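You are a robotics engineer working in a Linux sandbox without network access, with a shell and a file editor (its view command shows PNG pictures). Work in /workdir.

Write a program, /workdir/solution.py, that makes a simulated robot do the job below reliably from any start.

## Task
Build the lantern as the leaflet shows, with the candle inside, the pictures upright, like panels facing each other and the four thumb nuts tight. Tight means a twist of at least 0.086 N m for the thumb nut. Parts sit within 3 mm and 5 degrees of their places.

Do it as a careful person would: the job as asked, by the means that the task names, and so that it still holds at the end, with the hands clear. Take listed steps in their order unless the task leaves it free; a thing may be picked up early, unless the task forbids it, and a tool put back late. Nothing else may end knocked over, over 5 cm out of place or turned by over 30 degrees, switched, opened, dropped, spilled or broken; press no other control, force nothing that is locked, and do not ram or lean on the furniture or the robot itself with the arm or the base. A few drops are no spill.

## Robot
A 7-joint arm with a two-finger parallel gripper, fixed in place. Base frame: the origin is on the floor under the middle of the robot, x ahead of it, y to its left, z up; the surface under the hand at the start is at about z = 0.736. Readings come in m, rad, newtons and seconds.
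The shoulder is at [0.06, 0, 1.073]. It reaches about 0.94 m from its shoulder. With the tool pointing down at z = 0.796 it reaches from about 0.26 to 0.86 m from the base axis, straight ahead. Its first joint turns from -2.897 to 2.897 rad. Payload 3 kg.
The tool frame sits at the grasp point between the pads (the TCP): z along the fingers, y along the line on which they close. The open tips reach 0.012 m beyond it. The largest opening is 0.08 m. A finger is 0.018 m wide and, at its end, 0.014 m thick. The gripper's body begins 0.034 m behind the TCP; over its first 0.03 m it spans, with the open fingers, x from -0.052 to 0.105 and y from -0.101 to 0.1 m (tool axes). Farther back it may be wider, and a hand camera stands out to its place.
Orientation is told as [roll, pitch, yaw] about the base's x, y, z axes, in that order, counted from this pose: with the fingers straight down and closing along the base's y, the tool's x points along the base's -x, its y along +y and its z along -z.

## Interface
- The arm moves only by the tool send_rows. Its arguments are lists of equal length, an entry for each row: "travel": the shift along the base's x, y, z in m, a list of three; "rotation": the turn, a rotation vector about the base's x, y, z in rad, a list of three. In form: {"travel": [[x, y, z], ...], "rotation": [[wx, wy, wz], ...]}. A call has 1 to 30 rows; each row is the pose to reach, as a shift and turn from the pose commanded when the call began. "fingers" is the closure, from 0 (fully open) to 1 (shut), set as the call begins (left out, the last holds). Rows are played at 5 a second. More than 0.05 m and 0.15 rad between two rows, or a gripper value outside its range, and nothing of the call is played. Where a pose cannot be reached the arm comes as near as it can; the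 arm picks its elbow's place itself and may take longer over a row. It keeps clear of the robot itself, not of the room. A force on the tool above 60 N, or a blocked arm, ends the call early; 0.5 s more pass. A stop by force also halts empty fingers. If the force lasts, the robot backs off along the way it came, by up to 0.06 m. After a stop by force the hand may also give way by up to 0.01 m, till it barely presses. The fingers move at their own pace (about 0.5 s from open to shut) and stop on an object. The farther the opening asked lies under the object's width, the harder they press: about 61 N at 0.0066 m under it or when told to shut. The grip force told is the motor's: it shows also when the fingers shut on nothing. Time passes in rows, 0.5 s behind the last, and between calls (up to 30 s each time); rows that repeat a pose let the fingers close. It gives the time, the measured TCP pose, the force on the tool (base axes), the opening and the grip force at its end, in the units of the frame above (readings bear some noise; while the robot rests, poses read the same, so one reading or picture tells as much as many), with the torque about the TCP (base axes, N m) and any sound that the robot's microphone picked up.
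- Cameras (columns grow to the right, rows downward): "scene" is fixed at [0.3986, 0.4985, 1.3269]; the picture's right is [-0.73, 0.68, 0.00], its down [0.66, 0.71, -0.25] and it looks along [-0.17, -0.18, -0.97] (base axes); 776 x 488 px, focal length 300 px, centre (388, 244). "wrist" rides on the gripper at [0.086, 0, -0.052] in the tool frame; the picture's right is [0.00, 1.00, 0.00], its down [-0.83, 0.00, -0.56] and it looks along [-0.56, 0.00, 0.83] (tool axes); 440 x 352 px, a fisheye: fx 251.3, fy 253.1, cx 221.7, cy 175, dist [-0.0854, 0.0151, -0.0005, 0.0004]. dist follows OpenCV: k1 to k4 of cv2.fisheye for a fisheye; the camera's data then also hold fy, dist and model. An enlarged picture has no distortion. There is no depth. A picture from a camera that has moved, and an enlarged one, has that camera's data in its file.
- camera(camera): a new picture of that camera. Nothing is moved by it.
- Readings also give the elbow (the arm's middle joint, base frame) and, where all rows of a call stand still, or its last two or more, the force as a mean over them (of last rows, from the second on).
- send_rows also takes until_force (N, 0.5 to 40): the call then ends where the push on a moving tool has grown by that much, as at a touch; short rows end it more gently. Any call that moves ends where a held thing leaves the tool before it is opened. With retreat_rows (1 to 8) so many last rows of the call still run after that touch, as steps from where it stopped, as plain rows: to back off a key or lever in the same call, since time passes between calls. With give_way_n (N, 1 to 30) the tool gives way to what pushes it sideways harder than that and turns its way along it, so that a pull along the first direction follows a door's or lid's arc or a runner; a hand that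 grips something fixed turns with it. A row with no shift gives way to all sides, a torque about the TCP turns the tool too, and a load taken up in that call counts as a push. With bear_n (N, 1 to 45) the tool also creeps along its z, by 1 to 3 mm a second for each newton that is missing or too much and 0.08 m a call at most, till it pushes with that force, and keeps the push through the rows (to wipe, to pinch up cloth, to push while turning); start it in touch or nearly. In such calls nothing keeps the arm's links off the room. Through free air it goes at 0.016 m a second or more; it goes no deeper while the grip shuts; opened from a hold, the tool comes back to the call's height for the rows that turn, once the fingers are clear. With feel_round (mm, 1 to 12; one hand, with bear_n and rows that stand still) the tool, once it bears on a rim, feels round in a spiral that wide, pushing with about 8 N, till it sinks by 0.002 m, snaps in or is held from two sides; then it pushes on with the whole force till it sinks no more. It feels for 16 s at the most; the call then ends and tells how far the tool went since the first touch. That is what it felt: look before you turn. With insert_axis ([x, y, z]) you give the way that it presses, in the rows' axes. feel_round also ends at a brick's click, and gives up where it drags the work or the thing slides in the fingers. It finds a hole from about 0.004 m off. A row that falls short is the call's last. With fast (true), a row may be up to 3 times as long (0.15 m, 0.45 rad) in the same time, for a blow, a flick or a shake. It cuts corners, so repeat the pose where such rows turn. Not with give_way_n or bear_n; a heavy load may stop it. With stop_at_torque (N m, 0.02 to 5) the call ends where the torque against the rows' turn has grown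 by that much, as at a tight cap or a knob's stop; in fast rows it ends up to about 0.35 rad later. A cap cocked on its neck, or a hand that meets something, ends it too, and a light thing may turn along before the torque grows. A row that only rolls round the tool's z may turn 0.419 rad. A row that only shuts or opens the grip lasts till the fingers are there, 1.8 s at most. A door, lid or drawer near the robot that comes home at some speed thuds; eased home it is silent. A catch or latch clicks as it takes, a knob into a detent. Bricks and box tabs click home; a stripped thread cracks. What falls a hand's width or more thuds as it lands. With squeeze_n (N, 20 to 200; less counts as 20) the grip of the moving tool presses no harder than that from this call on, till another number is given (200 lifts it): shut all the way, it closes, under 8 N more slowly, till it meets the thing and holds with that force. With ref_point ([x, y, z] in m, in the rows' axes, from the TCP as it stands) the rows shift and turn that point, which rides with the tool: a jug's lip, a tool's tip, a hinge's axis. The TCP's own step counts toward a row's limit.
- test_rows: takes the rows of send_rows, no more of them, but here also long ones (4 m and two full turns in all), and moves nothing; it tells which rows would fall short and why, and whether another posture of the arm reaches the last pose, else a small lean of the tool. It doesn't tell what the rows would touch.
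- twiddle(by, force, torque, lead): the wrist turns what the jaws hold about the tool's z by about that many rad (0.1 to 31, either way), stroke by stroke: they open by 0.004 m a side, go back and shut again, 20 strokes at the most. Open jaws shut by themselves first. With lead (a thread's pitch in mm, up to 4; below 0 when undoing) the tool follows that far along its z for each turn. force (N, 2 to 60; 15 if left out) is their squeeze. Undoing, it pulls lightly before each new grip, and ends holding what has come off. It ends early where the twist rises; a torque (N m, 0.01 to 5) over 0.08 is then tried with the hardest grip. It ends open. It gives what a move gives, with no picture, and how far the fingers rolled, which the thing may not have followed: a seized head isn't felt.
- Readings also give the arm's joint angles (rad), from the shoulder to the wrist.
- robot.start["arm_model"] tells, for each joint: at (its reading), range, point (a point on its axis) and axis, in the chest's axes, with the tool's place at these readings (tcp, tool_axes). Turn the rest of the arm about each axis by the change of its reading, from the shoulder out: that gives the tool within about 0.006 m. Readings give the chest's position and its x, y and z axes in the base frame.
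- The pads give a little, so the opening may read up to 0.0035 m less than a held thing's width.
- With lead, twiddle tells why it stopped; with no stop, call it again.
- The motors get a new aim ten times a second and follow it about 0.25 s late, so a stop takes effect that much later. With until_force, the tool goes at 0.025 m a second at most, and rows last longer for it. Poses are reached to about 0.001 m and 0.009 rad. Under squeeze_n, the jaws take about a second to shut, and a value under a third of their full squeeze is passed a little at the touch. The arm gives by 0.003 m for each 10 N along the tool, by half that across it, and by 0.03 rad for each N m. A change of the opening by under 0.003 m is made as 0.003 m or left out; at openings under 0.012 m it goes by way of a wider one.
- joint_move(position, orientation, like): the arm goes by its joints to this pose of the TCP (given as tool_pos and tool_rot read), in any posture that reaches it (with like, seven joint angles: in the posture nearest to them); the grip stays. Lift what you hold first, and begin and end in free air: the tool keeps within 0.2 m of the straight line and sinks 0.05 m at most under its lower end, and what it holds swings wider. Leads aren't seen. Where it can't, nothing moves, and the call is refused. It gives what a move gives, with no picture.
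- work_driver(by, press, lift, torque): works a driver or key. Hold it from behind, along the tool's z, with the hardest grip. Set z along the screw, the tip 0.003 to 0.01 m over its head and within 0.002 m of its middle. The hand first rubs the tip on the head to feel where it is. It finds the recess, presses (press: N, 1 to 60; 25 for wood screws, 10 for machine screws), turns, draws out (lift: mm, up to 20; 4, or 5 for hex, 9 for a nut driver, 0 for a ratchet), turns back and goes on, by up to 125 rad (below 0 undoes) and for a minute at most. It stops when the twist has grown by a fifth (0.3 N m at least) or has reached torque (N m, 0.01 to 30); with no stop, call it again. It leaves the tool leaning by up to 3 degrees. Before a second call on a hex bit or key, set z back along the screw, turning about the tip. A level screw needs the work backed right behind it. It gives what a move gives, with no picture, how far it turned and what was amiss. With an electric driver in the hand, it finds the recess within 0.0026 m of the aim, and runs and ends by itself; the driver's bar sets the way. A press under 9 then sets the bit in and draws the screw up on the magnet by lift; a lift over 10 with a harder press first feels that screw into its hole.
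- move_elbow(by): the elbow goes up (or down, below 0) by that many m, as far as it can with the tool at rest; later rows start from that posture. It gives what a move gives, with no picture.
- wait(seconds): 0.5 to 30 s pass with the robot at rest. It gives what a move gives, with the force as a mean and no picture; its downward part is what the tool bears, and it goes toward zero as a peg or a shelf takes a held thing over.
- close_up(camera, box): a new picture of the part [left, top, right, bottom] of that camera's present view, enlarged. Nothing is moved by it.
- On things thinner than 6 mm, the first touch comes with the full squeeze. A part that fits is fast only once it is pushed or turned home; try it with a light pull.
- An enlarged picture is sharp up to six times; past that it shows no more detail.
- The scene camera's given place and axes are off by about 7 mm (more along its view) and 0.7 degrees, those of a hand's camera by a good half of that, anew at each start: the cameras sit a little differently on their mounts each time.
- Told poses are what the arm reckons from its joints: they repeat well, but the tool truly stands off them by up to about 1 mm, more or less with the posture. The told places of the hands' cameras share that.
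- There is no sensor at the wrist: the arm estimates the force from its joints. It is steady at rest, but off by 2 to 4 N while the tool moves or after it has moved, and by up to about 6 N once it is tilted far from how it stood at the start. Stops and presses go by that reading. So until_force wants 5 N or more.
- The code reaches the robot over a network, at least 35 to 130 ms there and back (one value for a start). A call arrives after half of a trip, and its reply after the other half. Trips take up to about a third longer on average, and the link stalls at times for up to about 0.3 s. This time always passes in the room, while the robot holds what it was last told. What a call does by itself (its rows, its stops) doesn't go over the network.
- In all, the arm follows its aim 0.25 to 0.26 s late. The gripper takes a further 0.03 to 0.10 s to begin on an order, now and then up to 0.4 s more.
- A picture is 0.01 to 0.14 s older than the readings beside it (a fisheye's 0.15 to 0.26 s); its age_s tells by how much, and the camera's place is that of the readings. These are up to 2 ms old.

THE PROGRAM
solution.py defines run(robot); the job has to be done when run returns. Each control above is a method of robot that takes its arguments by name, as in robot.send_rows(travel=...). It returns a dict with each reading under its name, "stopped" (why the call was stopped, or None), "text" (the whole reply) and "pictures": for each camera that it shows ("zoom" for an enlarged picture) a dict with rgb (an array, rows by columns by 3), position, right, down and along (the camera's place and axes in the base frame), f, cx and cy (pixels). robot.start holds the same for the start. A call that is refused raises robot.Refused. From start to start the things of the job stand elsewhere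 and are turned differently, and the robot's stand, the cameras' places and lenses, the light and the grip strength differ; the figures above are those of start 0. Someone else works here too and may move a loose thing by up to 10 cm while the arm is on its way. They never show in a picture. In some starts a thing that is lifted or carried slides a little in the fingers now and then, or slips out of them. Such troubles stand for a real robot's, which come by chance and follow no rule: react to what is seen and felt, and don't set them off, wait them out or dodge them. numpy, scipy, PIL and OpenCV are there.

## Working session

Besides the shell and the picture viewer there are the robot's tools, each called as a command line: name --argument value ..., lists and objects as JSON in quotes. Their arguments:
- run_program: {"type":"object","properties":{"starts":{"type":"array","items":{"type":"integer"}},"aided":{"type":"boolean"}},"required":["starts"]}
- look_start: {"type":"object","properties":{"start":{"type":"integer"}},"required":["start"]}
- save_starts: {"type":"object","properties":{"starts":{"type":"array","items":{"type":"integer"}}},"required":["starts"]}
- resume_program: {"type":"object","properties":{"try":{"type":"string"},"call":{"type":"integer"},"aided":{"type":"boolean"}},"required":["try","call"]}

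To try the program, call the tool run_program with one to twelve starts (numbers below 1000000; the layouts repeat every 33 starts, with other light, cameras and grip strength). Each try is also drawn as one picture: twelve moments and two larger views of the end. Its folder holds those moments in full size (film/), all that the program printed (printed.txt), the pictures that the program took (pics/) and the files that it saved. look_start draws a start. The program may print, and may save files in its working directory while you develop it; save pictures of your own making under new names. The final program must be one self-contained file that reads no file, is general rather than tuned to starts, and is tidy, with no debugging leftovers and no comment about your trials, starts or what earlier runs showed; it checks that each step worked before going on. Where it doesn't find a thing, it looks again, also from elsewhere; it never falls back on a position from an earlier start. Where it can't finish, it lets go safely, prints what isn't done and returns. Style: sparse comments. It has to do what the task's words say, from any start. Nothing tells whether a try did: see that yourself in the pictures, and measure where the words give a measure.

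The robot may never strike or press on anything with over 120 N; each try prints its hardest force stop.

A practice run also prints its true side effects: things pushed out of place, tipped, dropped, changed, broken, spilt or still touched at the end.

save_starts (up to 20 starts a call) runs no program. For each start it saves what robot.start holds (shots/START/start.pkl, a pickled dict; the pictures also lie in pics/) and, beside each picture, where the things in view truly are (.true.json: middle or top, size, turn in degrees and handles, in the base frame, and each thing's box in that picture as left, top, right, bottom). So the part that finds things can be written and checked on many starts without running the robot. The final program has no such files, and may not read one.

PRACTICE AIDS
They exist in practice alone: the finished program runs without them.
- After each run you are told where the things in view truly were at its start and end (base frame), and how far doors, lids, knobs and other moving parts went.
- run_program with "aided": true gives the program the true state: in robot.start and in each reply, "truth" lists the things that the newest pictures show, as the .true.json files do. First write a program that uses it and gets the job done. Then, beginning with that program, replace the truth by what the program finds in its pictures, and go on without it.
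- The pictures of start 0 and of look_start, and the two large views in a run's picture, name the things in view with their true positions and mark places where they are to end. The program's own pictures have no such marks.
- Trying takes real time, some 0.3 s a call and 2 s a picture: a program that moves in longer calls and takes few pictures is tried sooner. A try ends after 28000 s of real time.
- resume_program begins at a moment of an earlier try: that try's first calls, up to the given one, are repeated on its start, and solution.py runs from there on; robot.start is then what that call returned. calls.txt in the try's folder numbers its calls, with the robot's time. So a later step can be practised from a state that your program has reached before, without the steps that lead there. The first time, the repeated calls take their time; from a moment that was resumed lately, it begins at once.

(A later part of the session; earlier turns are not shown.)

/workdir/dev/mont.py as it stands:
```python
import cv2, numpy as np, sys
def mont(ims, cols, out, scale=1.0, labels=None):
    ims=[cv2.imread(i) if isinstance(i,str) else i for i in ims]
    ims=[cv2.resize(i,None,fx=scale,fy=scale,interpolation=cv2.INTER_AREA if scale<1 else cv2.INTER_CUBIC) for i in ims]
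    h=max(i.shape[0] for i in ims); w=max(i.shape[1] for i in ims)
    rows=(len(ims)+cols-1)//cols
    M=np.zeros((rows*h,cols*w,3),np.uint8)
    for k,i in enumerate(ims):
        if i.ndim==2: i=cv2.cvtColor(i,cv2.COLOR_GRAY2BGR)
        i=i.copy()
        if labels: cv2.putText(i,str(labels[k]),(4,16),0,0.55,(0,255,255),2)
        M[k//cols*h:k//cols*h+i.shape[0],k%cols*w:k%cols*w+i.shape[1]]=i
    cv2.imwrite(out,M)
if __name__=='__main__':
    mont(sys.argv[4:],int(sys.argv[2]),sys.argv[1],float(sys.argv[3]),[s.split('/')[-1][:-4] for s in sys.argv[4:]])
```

View /workdir/v/sc0.png

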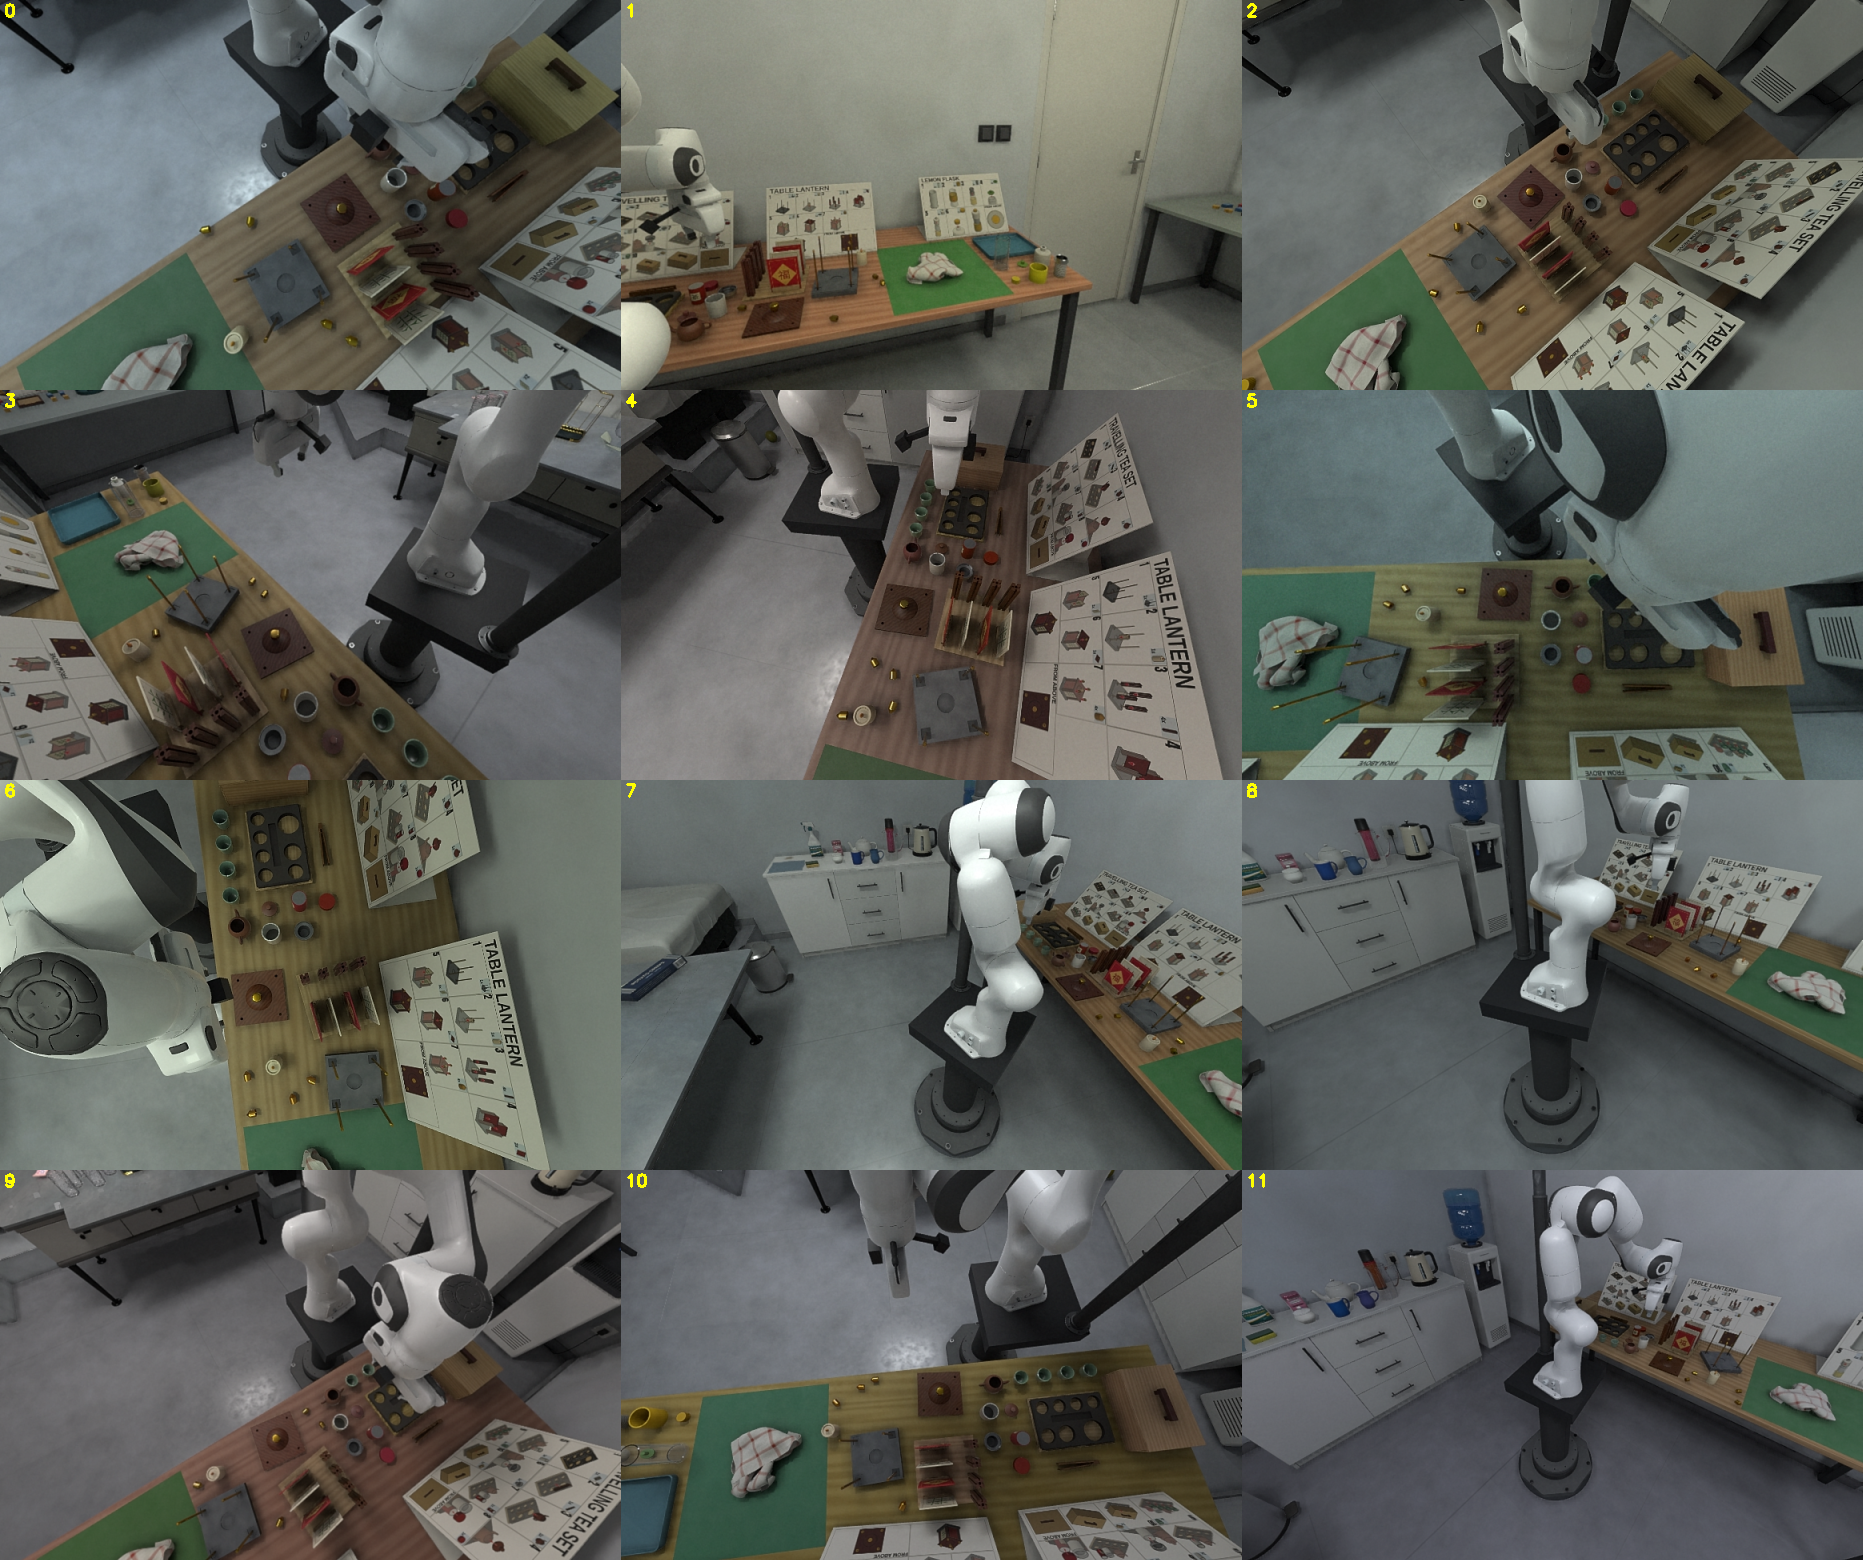

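View /workdir/v/sc1.png

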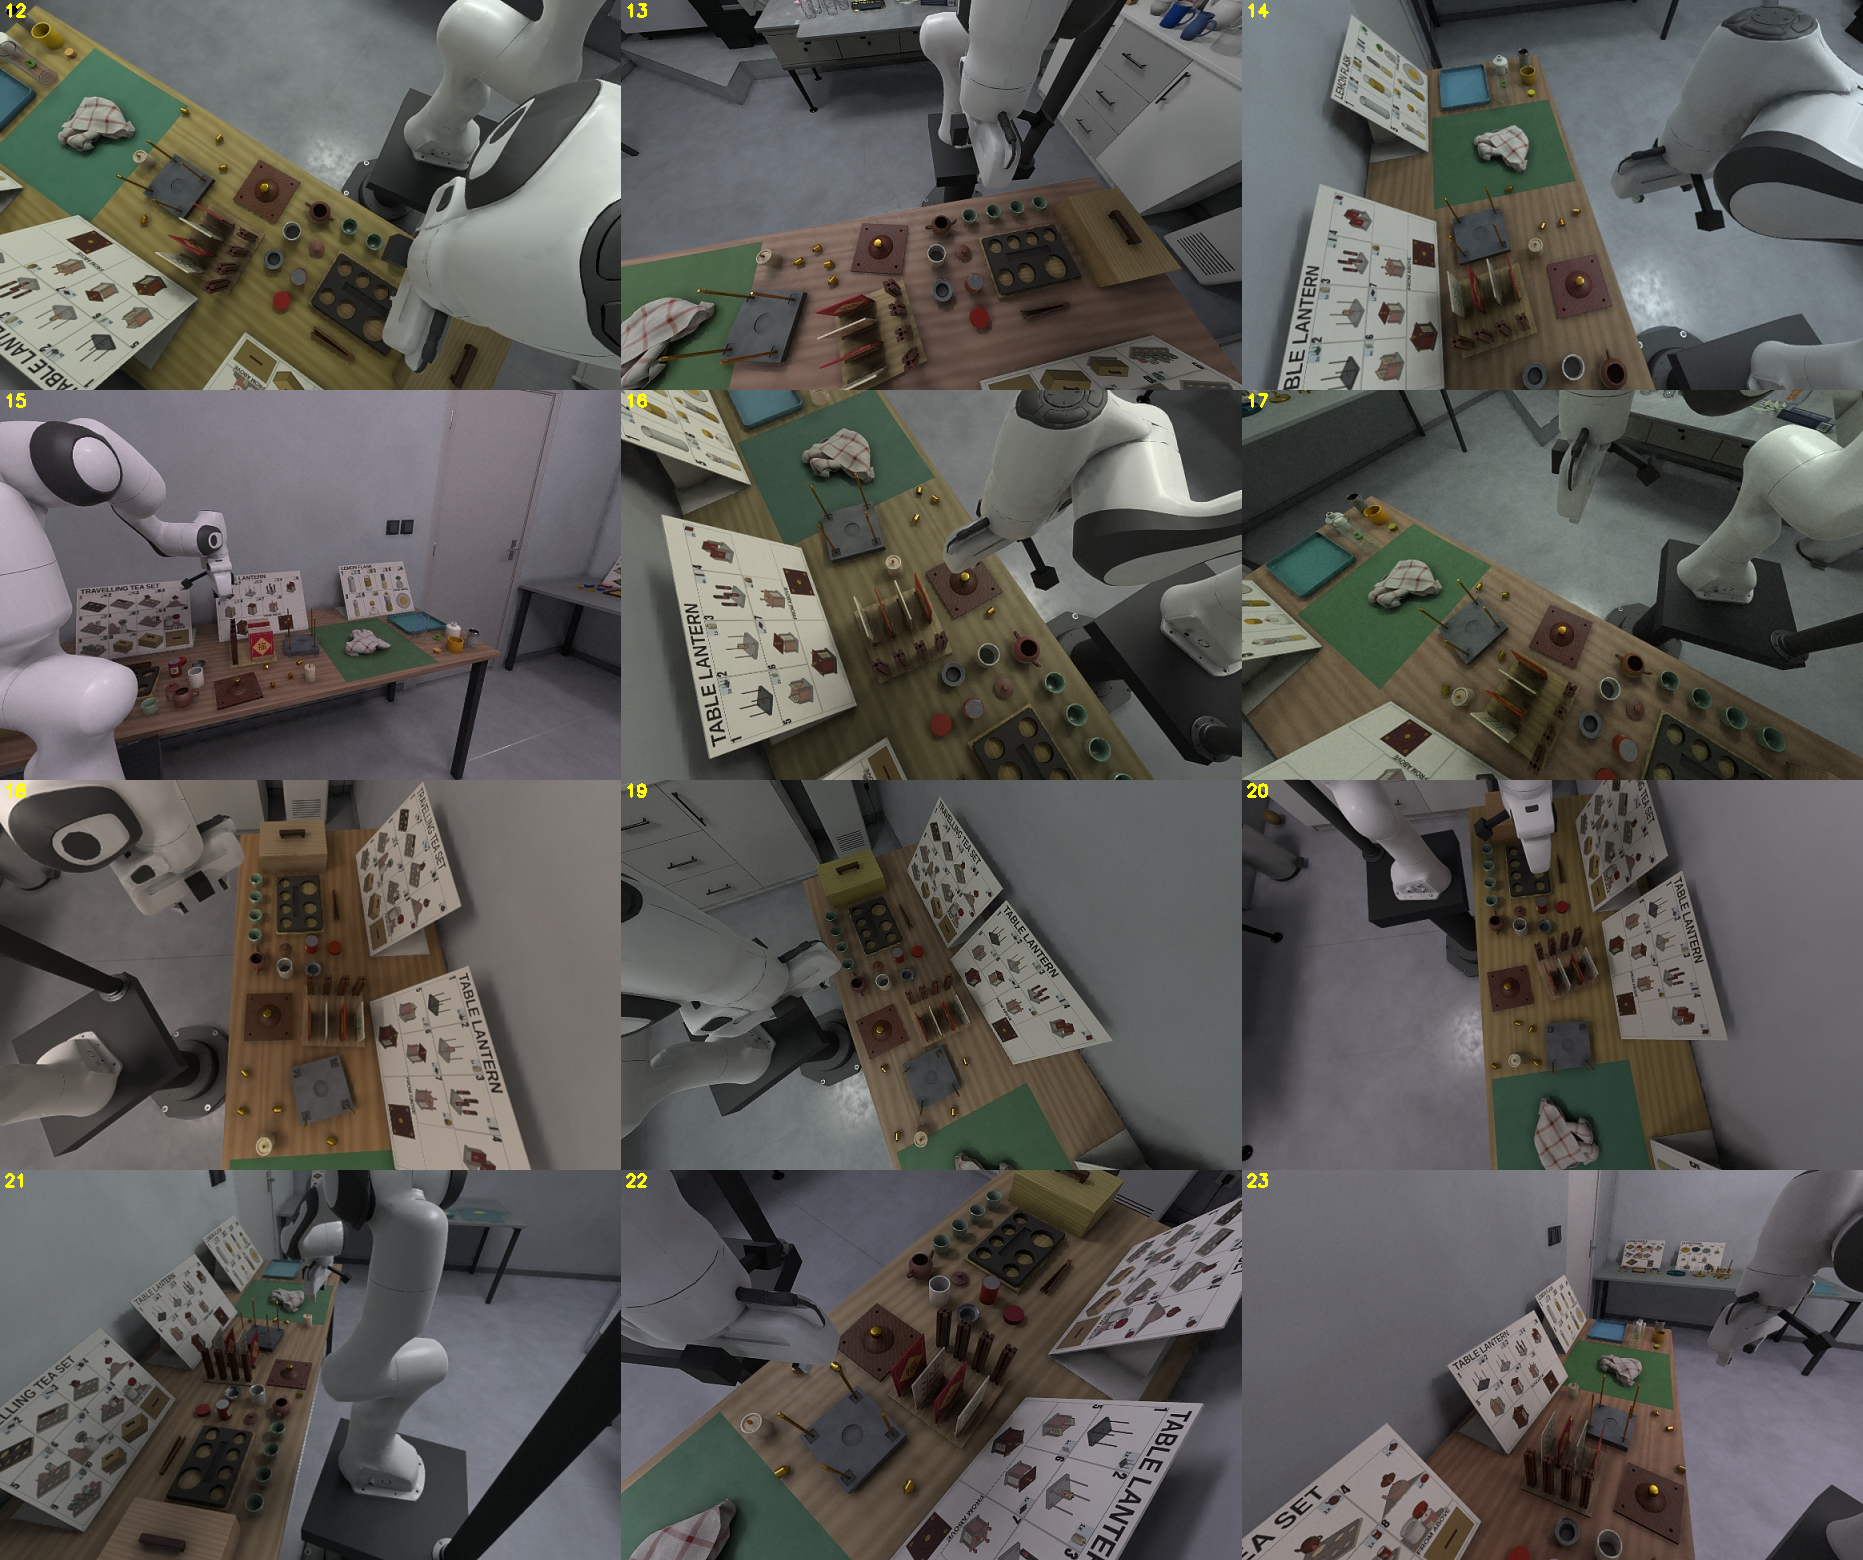

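View /workdir/v/sc2.png

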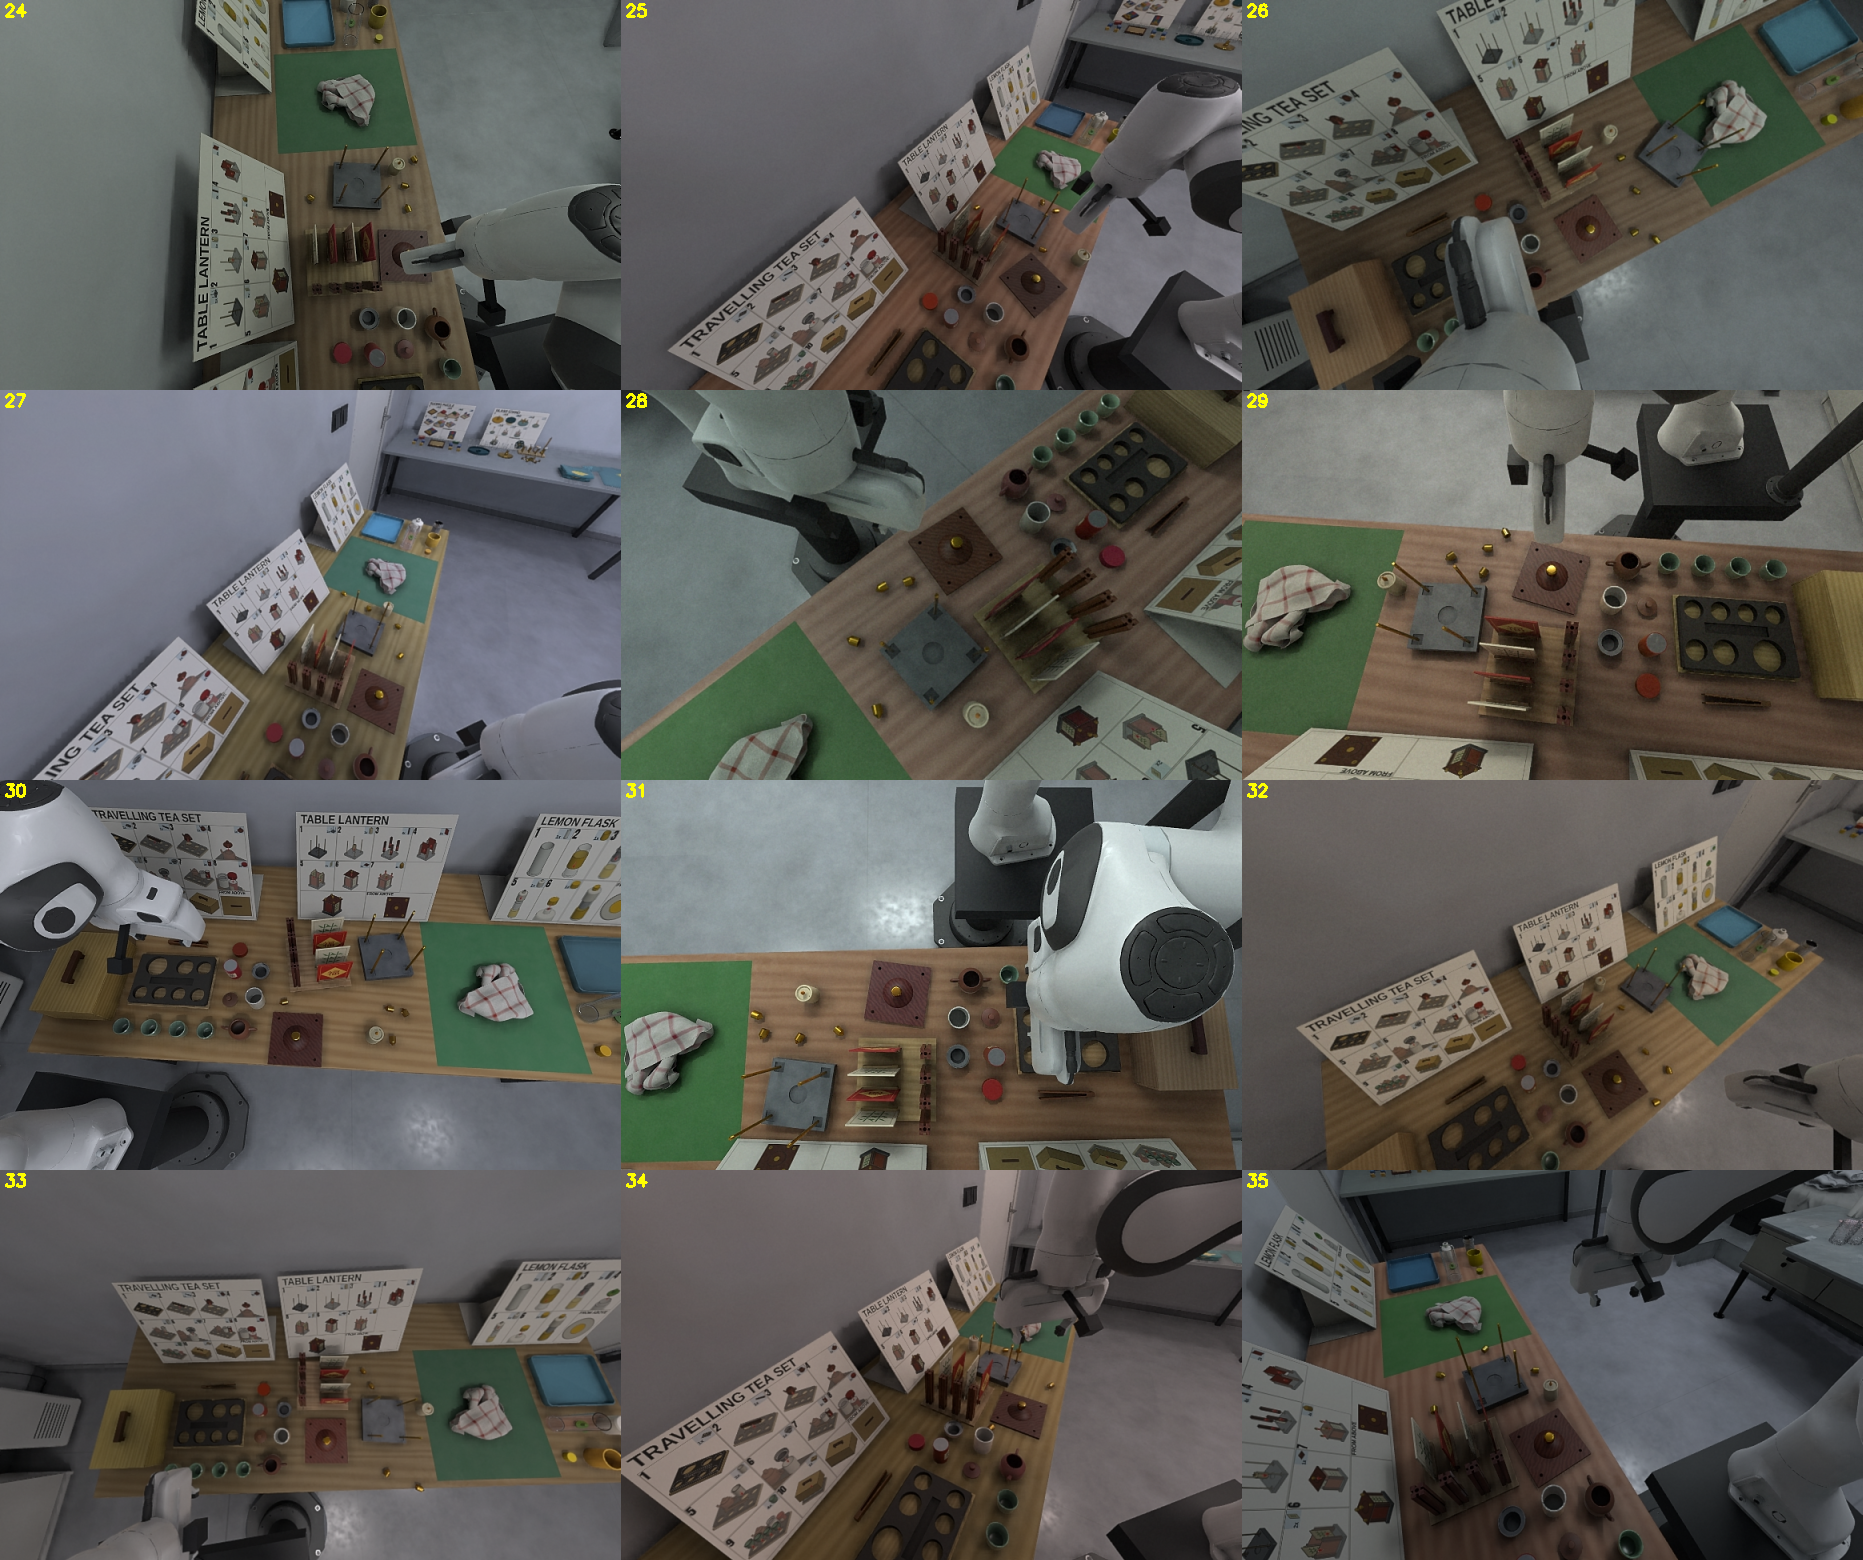

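```bash
cd /workdir; cat > solution.py <<'E'
def run(robot):
    for box in ([480,200,776,488],[500,210,640,330],[570,220,720,340],[570,320,740,440],[590,400,760,488],[490,320,620,440],[380,215,510,350],[345,330,475,450],[300,230,410,320],[260,320,370,430]):
        r=robot.close_up(camera='scene',box=box)
        print(r['text'], {k:(v if k!='rgb' else v.shape) for k,v in r['pictures']['zoom'].items()})
E
python3 - <<'E'
import json,numpy as np
for i in range(36):
    t=json.load(open(f'/workdir/shots/{i}/pics/000_scene.true.json'))['things']
    def f(n): return [x for x in t if n in x['name']]
    r=lambda x:'%.2f'%np.hypot(x['centre'][0]-.06,x['centre'][1])
    print(i,'z',f('base')[0]['foot_top_z'][0],'base',r(f('base')[0]),f('base')[0]['yaw'],'cand',[(r(x),x['tilt']) for x in f('candle')],'roof',r(f('roof')[0]),f('roof')[0]['yaw'],'posts',[(r(x),x['yaw']) for x in f('post')][::3],'pan',[(x['name'][0],r(x),x['yaw'],x['tilt']) for x in f('panel')][::3],'nuts',[(r(x),x['tilt']) for x in f('nut')], [x['name'] for x in t if not any(k in x['name'] for k in('base','candle','roof','post','panel','nut'))])
E
```

```text
0 z 0.736 base 0.65 -11.0 cand [('0.76', 0)] roof 0.52 -8.0 posts [('0.62', -8.0), ('0.76', -8.0)] pan [('r', '0.64', -8.0, 2), ('c', '0.77', -8.0, 2)] nuts [('0.52', 90), ('0.79', 90), ('0.56', 90), ('0.75', 90)] ['small pitcher']
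1 z 0.747 base 0.67 -50.0 cand [('0.83', 0)] roof 0.50 -44.0 posts [('0.61', -45.0), ('0.74', -45.0)] pan [('r', '0.62', -45.0, 2), ('c', '0.75', -45.0, 2)] nuts [('0.54', 90), ('0.74', 90), ('0.71', 90), ('0.51', 90)] ['small pitcher']
2 z 0.742 base 0.67 6.0 cand [('0.51', 0)] roof 0.47 11.0 posts [('0.56', 3.0), ('0.68', 3.0)] pan [('r', '0.61', 3.0, 2), ('c', '0.72', 3.0, 2)] nuts [('0.59', 90), ('0.77', 90), ('0.82', 90), ('0.78', 90)] ['small pitcher']
3 z 0.731 base 0.68 103.0 cand [('0.83', 0)] roof 0.52 -26.0 posts [('0.64', -16.0), ('0.78', -16.0)] pan [('r', '0.65', -16.0, 2), ('c', '0.78', -16.0, 2)] nuts [('0.80', 90), ('0.58', 90), ('0.51', 90), ('0.55', 90)] []
4 z 0.744 base 0.74 104.0 cand [('0.71', 0)] roof 0.48 -93.0 posts [('0.52', -98.0), ('0.64', -98.0)] pan [('r', '0.59', -98.0, 2), ('c', '0.69', -98.0, 2)] nuts [('0.71', 90), ('0.60', 90), ('0.70', 90), ('0.64', 90)] ['tea caddy']
5 z 0.73 base 0.66 37.0 cand [('0.49', 0)] roof 0.42 -43.0 posts [('0.55', -39.0), ('0.69', -39.0)] pan [('r', '0.54', -39.0, 2), ('c', '0.68', -39.0, 2)] nuts [('0.51', 90), ('0.41', 90), ('0.66', 90), ('0.45', 90)] ['tasting cup']
6 z 0.747 base 0.83 -14.0 cand [('0.66', 0)] roof 0.50 78.0 posts [('0.57', -92.0), ('0.66', -92.0)] pan [('r', '0.65', -92.0, 2), ('c', '0.73', -92.0, 2)] nuts [('0.65', 90), ('0.76', 90), ('0.77', 90), ('0.75', 90)] ['small pitcher']
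7 z 0.738 base 0.66 -36.0 cand [('0.56', 0)] roof 0.53 143.0 posts [('0.66', -35.0), ('0.79', -35.0)] pan [('r', '0.64', -35.0, 2), ('c', '0.77', -35.0, 2)] nuts [('0.54', 90), ('0.64', 90), ('0.47', 90), ('0.69', 90)] ['clay teapot']
8 z 0.731 base 0.68 141.0 cand [('0.64', 0)] roof 0.48 153.0 posts [('0.64', -32.0), ('0.77', -32.0)] pan [('r', '0.63', -32.0, 2), ('c', '0.77', -32.0, 2)] nuts [('0.82', 90), ('0.52', 90), ('0.54', 90), ('0.50', 90)] ['clay teapot']
9 z 0.749 base 0.81 -5.0 cand [('0.72', 0)] roof 0.56 -6.0 posts [('0.59', 8.0), ('0.70', 8.0)] pan [('r', '0.66', 8.0, 2), ('c', '0.76', 8.0, 2)] nuts [('0.45', 90), ('0.50', 90), ('0.78', 90), ('0.77', 90)] ['tea caddy']
10 z 0.741 base 0.72 2.0 cand [('0.76', 0)] roof 0.46 85.0 posts [('0.57', -2.0), ('0.69', -2.0)] pan [('r', '0.61', -2.0, 2), ('c', '0.73', -2.0, 2)] nuts [('0.62', 90), ('0.71', 90), ('0.79', 90), ('0.57', 90)] ['clay teapot']
11 z 0.734 base 0.78 25.0 cand [('0.66', 0)] roof 0.54 -5.0 posts [('0.62', -12.0), ('0.75', -12.0)] pan [('r', '0.65', -12.0, 2), ('c', '0.78', -12.0, 2)] nuts [('0.61', 90), ('0.74', 90), ('0.56', 90), ('0.71', 90)] ['clay teapot']
12 z 0.75 base 0.75 -8.0 cand [('0.84', 0)] roof 0.51 -95.0 posts [('0.60', -4.0), ('0.72', -4.0)] pan [('r', '0.66', -4.0, 2), ('c', '0.77', -4.0, 2)] nuts [('0.62', 90), ('0.86', 90), ('0.74', 90), ('0.63', 90)] ['tasting cup']
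13 z 0.749 base 0.83 172.0 cand [('0.75', 0)] roof 0.54 -9.0 posts [('0.63', 15.0), ('0.74', 15.0)] pan [('r', '0.69', 15.0, 2), ('c', '0.79', 15.0, 2)] nuts [('0.65', 90), ('0.68', 90), ('0.65', 90), ('0.70', 90)] ['tasting cup']
14 z 0.739 base 0.80 2.0 cand [('0.64', 0)] roof 0.50 -2.0 posts [('0.60', 3.0), ('0.72', 3.0)] pan [('r', '0.65', 3.0, 2), ('c', '0.76', 3.0, 2)] nuts [('0.67', 90), ('0.63', 90), ('0.61', 90), ('0.83', 90)] ['clay teapot']
15 z 0.749 base 0.77 -25.0 cand [('0.61', 0)] roof 0.44 -8.0 posts [('0.56', -15.0), ('0.68', -15.0)] pan [('r', '0.61', -15.0, 2), ('c', '0.73', -15.0, 2)] nuts [('0.66', 90), ('0.57', 90), ('0.57', 90), ('0.50', 90)] ['small pitcher']
16 z 0.747 base 0.86 -14.0 cand [('0.73', 0)] roof 0.56 -1.0 posts [('0.62', -8.0), ('0.75', -8.0)] pan [('r', '0.65', -8.0, 2), ('c', '0.78', -8.0, 2)] nuts [('0.49', 90), ('0.75', 90), ('0.72', 90), ('0.69', 90)] ['small pitcher']
17 z 0.731 base 0.73 154.0 cand [('0.78', 0)] roof 0.50 -6.0 posts [('0.56', -11.0), ('0.69', -11.0)] pan [('r', '0.61', -11.0, 2), ('c', '0.73', -11.0, 2)] nuts [('0.63', 90), ('0.83', 90), ('0.72', 90), ('0.67', 90)] ['clay teapot']
18 z 0.736 base 0.63 -24.0 cand [('0.50', 0)] roof 0.51 -37.0 posts [('0.66', -40.0), ('0.78', -40.0)] pan [('r', '0.62', -40.0, 2), ('c', '0.75', -40.0, 2)] nuts [('0.42', 90), ('0.67', 90), ('0.51', 90), ('0.43', 90)] ['clay teapot']
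19 z 0.741 base 0.60 -104.0 cand [('0.61', 0)] roof 0.44 -12.0 posts [('0.57', -15.0), ('0.70', -15.0)] pan [('r', '0.58', -15.0, 2), ('c', '0.71', -15.0, 2)] nuts [('0.54', 90), ('0.71', 90), ('0.45', 90), ('0.69', 90)] ['clay teapot']
20 z 0.744 base 0.81 -98.0 cand [('0.76', 0)] roof 0.54 -91.0 posts [('0.54', -80.0), ('0.62', -80.0)] pan [('r', '0.63', -80.0, 2), ('c', '0.70', -80.0, 2)] nuts [('0.75', 90), ('0.70', 90), ('0.80', 90), ('0.66', 90)] ['tea caddy']
21 z 0.731 base 0.67 -86.0 cand [('0.71', 0)] roof 0.43 -80.0 posts [('0.49', -78.0), ('0.60', -78.0)] pan [('r', '0.55', -78.0, 2), ('c', '0.65', -78.0, 2)] nuts [('0.32', 90), ('0.75', 90), ('0.78', 90), ('0.83', 90)] ['parts rack']
22 z 0.745 base 0.54 -37.0 cand [('0.39', 0)] roof 0.50 -122.0 posts [('0.64', -30.0), ('0.76', -30.0)] pan [('r', '0.59', -30.0, 2), ('c', '0.72', -30.0, 2)] nuts [('0.44', 90), ('0.68', 90), ('0.37', 90), ('0.49', 90)] ['parts rack']
23 z 0.734 base 0.57 -57.0 cand [('0.75', 0)] roof 0.42 32.0 posts [('0.57', -52.0), ('0.71', -52.0)] pan [('r', '0.56', -52.0, 2), ('c', '0.70', -52.0, 2)] nuts [('0.49', 90), ('0.69', 90), ('0.43', 90), ('0.36', 90)] []
24 z 0.746 base 0.73 166.0 cand [('0.69', 0)] roof 0.51 -13.0 posts [('0.58', -9.0), ('0.71', -9.0)] pan [('r', '0.63', -9.0, 2), ('c', '0.75', -9.0, 2)] nuts [('0.82', 90), ('0.58', 90), ('0.67', 90), ('0.63', 90)] ['small pitcher']
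25 z 0.734 base 0.53 -76.0 cand [('0.33', 0)] roof 0.45 -95.0 posts [('0.62', -78.0), ('0.74', -78.0)] pan [('r', '0.58', -78.0, 2), ('c', '0.71', -78.0, 2)] nuts [('0.48', 90), ('0.70', 90), ('0.44', 90), ('0.53', 90)] ['small pitcher']
26 z 0.73 base 0.80 -146.0 cand [('0.79', 0)] roof 0.52 105.0 posts [('0.60', 12.0), ('0.72', 12.0)] pan [('r', '0.65', 12.0, 2), ('c', '0.76', 12.0, 2)] nuts [('0.74', 90), ('0.56', 90), ('0.55', 90), ('0.66', 90)] ['small pitcher']
27 z 0.739 base 0.61 -49.0 cand [('0.59', 0)] roof 0.48 -46.0 posts [('0.60', -43.0), ('0.74', -43.0)] pan [('r', '0.59', -43.0, 2), ('c', '0.73', -43.0, 2)] nuts [('0.45', 90), ('0.76', 90), ('0.65', 90), ('0.52', 90)] ['clay teapot']
28 z 0.745 base 0.58 -32.0 cand [('0.71', 0)] roof 0.49 -39.0 posts [('0.67', -38.0), ('0.79', -38.0)] pan [('r', '0.63', -38.0, 2), ('c', '0.76', -38.0, 2)] nuts [('0.47', 90), ('0.60', 90), ('0.42', 90), ('0.45', 90)] ['parts rack']
29 z 0.744 base 0.76 -2.0 cand [('0.82', 0)] roof 0.54 -16.0 posts [('0.64', -5.0), ('0.76', -5.0)] pan [('r', '0.68', -5.0, 2), ('c', '0.80', -5.0, 2)] nuts [('0.55', 90), ('0.69', 90), ('0.61', 90), ('0.65', 90)] ['small pitcher']
30 z 0.746 base 0.87 -75.0 cand [('0.72', 0)] roof 0.53 -84.0 posts [('0.61', -74.0), ('0.69', -74.0)] pan [('r', '0.70', -74.0, 2), ('c', '0.77', -74.0, 2)] nuts [('0.77', 90), ('0.54', 90), ('0.83', 90), ('0.80', 90)] ['tea caddy']
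31 z 0.747 base 0.80 -6.0 cand [('0.62', 0)] roof 0.49 -7.0 posts [('0.58', 0.0), ('0.71', 0.0)] pan [('r', '0.62', 0.0, 2), ('c', '0.74', 0.0, 2)] nuts [('0.64', 90), ('0.76', 90), ('0.71', 90), ('0.75', 90)] ['clay lid']
32 z 0.741 base 0.76 -120.0 cand [('0.81', 0)] roof 0.51 -45.0 posts [('0.63', -35.0), ('0.77', -35.0)] pan [('r', '0.64', -35.0, 2), ('c', '0.78', -35.0, 2)] nuts [('0.48', 90), ('0.71', 90), ('0.54', 90), ('0.41', 90)] ['clay teapot']
33 z 0.736 base 0.65 -11.0 cand [('0.76', 0)] roof 0.52 -8.0 posts [('0.62', -8.0), ('0.76', -8.0)] pan [('r', '0.64', -8.0, 2), ('c', '0.77', -8.0, 2)] nuts [('0.52', 90), ('0.79', 90), ('0.56', 90), ('0.75', 90)] ['tasting cup']
34 z 0.747 base 0.67 -50.0 cand [('0.83', 0)] roof 0.50 -44.0 posts [('0.61', -45.0), ('0.74', -45.0)] pan [('r', '0.62', -45.0, 2), ('c', '0.75', -45.0, 2)] nuts [('0.54', 90), ('0.74', 90), ('0.71', 90), ('0.51', 90)] ['small pitcher']
35 z 0.742 base 0.67 6.0 cand [('0.51', 0)] roof 0.47 11.0 posts [('0.56', 3.0), ('0.68', 3.0)] pan [('r', '0.61', 3.0, 2), ('c', '0.72', 3.0, 2)] nuts [('0.59', 90), ('0.77', 90), ('0.82', 90), ('0.78', 90)] ['clay teapot']
```

run_program --starts '[4]' --aided true

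```text
start 4: the program ran to its end; ended at 1 s after 10 calls; force stops 0; side effects: none; picture: runs/005_start4/film.png
truly, at the start (base frame, m): lantern base middle [0.428, -0.64, 0.825], turned 104.0 degrees; battery candle middle [0.252, -0.683, 0.777], turned 133.0 degrees; lantern roof middle [0.297, -0.417, 0.767], turned -93.0 degrees; grooved post middle [0.433, -0.365, 0.815], turned -98.0 degrees; red lantern panel middle [0.417, -0.467, 0.812], turned -98.0 degrees; grooved post middle [0.478, -0.371, 0.815], turned -98.0 degrees; cream lantern panel middle [0.462, -0.473, 0.812], turned -98.0 degrees; grooved post middle [0.522, -0.378, 0.815], turned -98.0 degrees; red lantern panel middle [0.506, -0.479, 0.812], turned -98.0 degrees; grooved post middle [0.567, -0.384, 0.815], turned -98.0 degrees; cream lantern panel middle [0.551, -0.486, 0.812], turned -98.0 degrees; thumb nut middle [0.306, -0.663, 0.753], turned -102.0 degrees; thumb nut middle [0.242, -0.568, 0.753], turned 132.0 degrees; thumb nut middle [0.195, -0.691, 0.753], turned -175.0 degrees; thumb nut middle [0.295, -0.591, 0.753], turned 99.0 degrees; tea caddy middle [0.465, -0.206, 0.772], turned -96.0 degrees
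truly, at the end (base frame, m): lantern base middle [0.428, -0.64, 0.825], turned 104.0 degrees; battery candle middle [0.252, -0.683, 0.777], turned 133.0 degrees; lantern roof middle [0.297, -0.417, 0.767], turned -93.0 degrees; grooved post middle [0.433, -0.365, 0.815], turned -98.0 degrees; red lantern panel middle [0.417, -0.467, 0.812], turned -98.0 degrees; grooved post middle [0.478, -0.371, 0.815], turned -98.0 degrees; cream lantern panel middle [0.462, -0.473, 0.812], turned -98.0 degrees; grooved post middle [0.522, -0.378, 0.815], turned -98.0 degrees; red lantern panel middle [0.506, -0.479, 0.812], turned -98.0 degrees; grooved post middle [0.567, -0.384, 0.815], turned -98.0 degrees; cream lantern panel middle [0.551, -0.486, 0.812], turned -98.0 degrees; thumb nut middle [0.306, -0.663, 0.753], turned -102.0 degrees; thumb nut middle [0.242, -0.568, 0.753], turned 132.0 degrees; thumb nut middle [0.195, -0.691, 0.753], turned -175.0 degrees; thumb nut middle [0.295, -0.591, 0.753], turned 99.0 degrees; tea caddy middle [0.465, -0.206, 0.772], turned -96.0 degrees
.0, 'cx': -352.1, 'cy': 138.3, 'age_s': 0.047, 'rgb': (488, 776, 3)}
4.07 times; it has an f, cx and cy of its own {'position': array([ 0.3996, -0.6463,  1.3364]), 'right': array([0.9935, 0.1134, 0.    ]), 'down': array([ 0.101 , -0.8847, -0.4551]), 'along': array([-0.0516,  0.4521, -0.8905]), 'f': 1137.0, 'cx': -657.1, 'cy': 97.6, 'age_s': 0.041, 'rgb': (488, 776, 3)}
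4.07 times; it has an f, cx and cy of its own {'position': array([ 0.3996, -0.6463,  1.3364]), 'right': array([0.9935, 0.1134, 0.    ]), 'down': array([ 0.101 , -0.8847, -0.4551]), 'along': array([-0.0516,  0.4521, -0.8905]), 'f': 1137.0, 'cx': -697.8, 'cy': -309.1, 'age_s': 0.034, 'rgb': (488, 776, 3)}
4.56 times; it has an f, cx and cy of its own {'position': array([ 0.3996, -0.6463,  1.3364]), 'right': array([0.9935, 0.1134, 0.    ]), 'down': array([ 0.101 , -0.8847, -0.4551]), 'along': array([-0.0516,  0.4521, -0.8905]), 'f': 1276.2, 'cx': -922.1, 'cy': -625.8, 'age_s': 0.028, 'rgb': (488, 776, 3)}
4.07 times; it has an f, cx and cy of its own {'position': array([ 0.3996, -0.6463,  1.3364]), 'right': array([0.9935, 0.1134, 0.    ]), 'down': array([ 0.101 , -0.8847, -0.4551]), 'along': array([-0.0516,  0.4521, -0.8905]), 'f': 1137.0, 'cx': -291.1, 'cy': -309.1, 'age_s': 0.031, 'rgb': (488, 776, 3)}
3.61 times; it has an f, cx and cy of its own {'position': array([ 0.3996, -0.6463,  1.3364]), 'right': array([0.9935, 0.1134, 0.    ]), 'down': array([ 0.101 , -0.8847, -0.4551]), 'along': array([-0.0516,  0.4521, -0.8905]), 'f': 1010.6, 'cx': 182.0, 'cy': 104.8, 'age_s': 0.035, 'rgb': (488, 776, 3)}
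4.07 times; it has an f, cx and cy of its own {'position': array([ 0.3996, -0.6463,  1.3364]), 'right': array([0.9935, 0.1134, 0.    ]), 'down': array([ 0.101 , -0.8847, -0.4551]), 'along': array([-0.0516,  0.4521, -0.8905]), 'f': 1137.0, 'cx': 298.5, 'cy': -349.7, 'age_s': 0.039, 'rgb': (488, 776, 3)}
5.42 times; it has an f, cx and cy of its own {'position': array([ 0.3996, -0.6463,  1.3364]), 'right': array([0.9935, 0.1134, 0.    ]), 'down': array([ 0.101 , -0.8847, -0.4551]), 'along': array([-0.0516,  0.4521, -0.8905]), 'f': 1516.0, 'cx': 566.9, 'cy': 75.9, 'age_s': 0.032, 'rgb': (488, 776, 3)}
4.44 times; it has an f, cx and cy of its own {'position': array([ 0.3996, -0.6463,  1.3364]), 'right': array([0.9935, 0.1134, 0.    ]), 'down': array([ 0.101 , -0.8847, -0.4551]), 'along': array([-0.0516,  0.4521, -0.8905]), 'f': 1240.3, 'cx': 711.9, 'cy': -337.2, 'age_s': 0.046, 'rgb': (488, 776, 3)}
```

```bash
cd /workdir; ls -R runs/005_start4; cd runs/005_start4/pics; python3 - <<'E'
import sys,glob,cv2; sys.path.insert(0,'/workdir/dev')
from mont import *
f=sorted(glob.glob('*zoom*.png'))
mont([cv2.rotate(cv2.imread(x),cv2.ROTATE_90_COUNTERCLOCKWISE) for x in f[:6]],3,'/workdir/v/a.png')
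mont(f[6:],2,'/workdir/v/b.png')
E
```

```text
runs/005_start4:
calls.txt
film
film.png
pics
printed.txt
solution.py

runs/005_start4/film:
00_0s.png
01_0s.png
02_0s.png
03_0s.png
04_0s.png
05_0s.png
06_1s.png
07_1s.png
08_1s.png
09_1s.png
10_1s.png
11_1s.png

runs/005_start4/pics:
000_scene.json
000_scene.png
000_wrist.json
000_wrist.png
001_zoom.json
001_zoom.png
002_zoom.json
002_zoom.png
003_zoom.json
003_zoom.png
004_zoom.json
004_zoom.png
005_zoom.json
005_zoom.png
006_zoom.json
006_zoom.png
007_zoom.json
007_zoom.png
008_zoom.json
008_zoom.png
009_zoom.json
009_zoom.png
010_zoom.json
010_zoom.png
```

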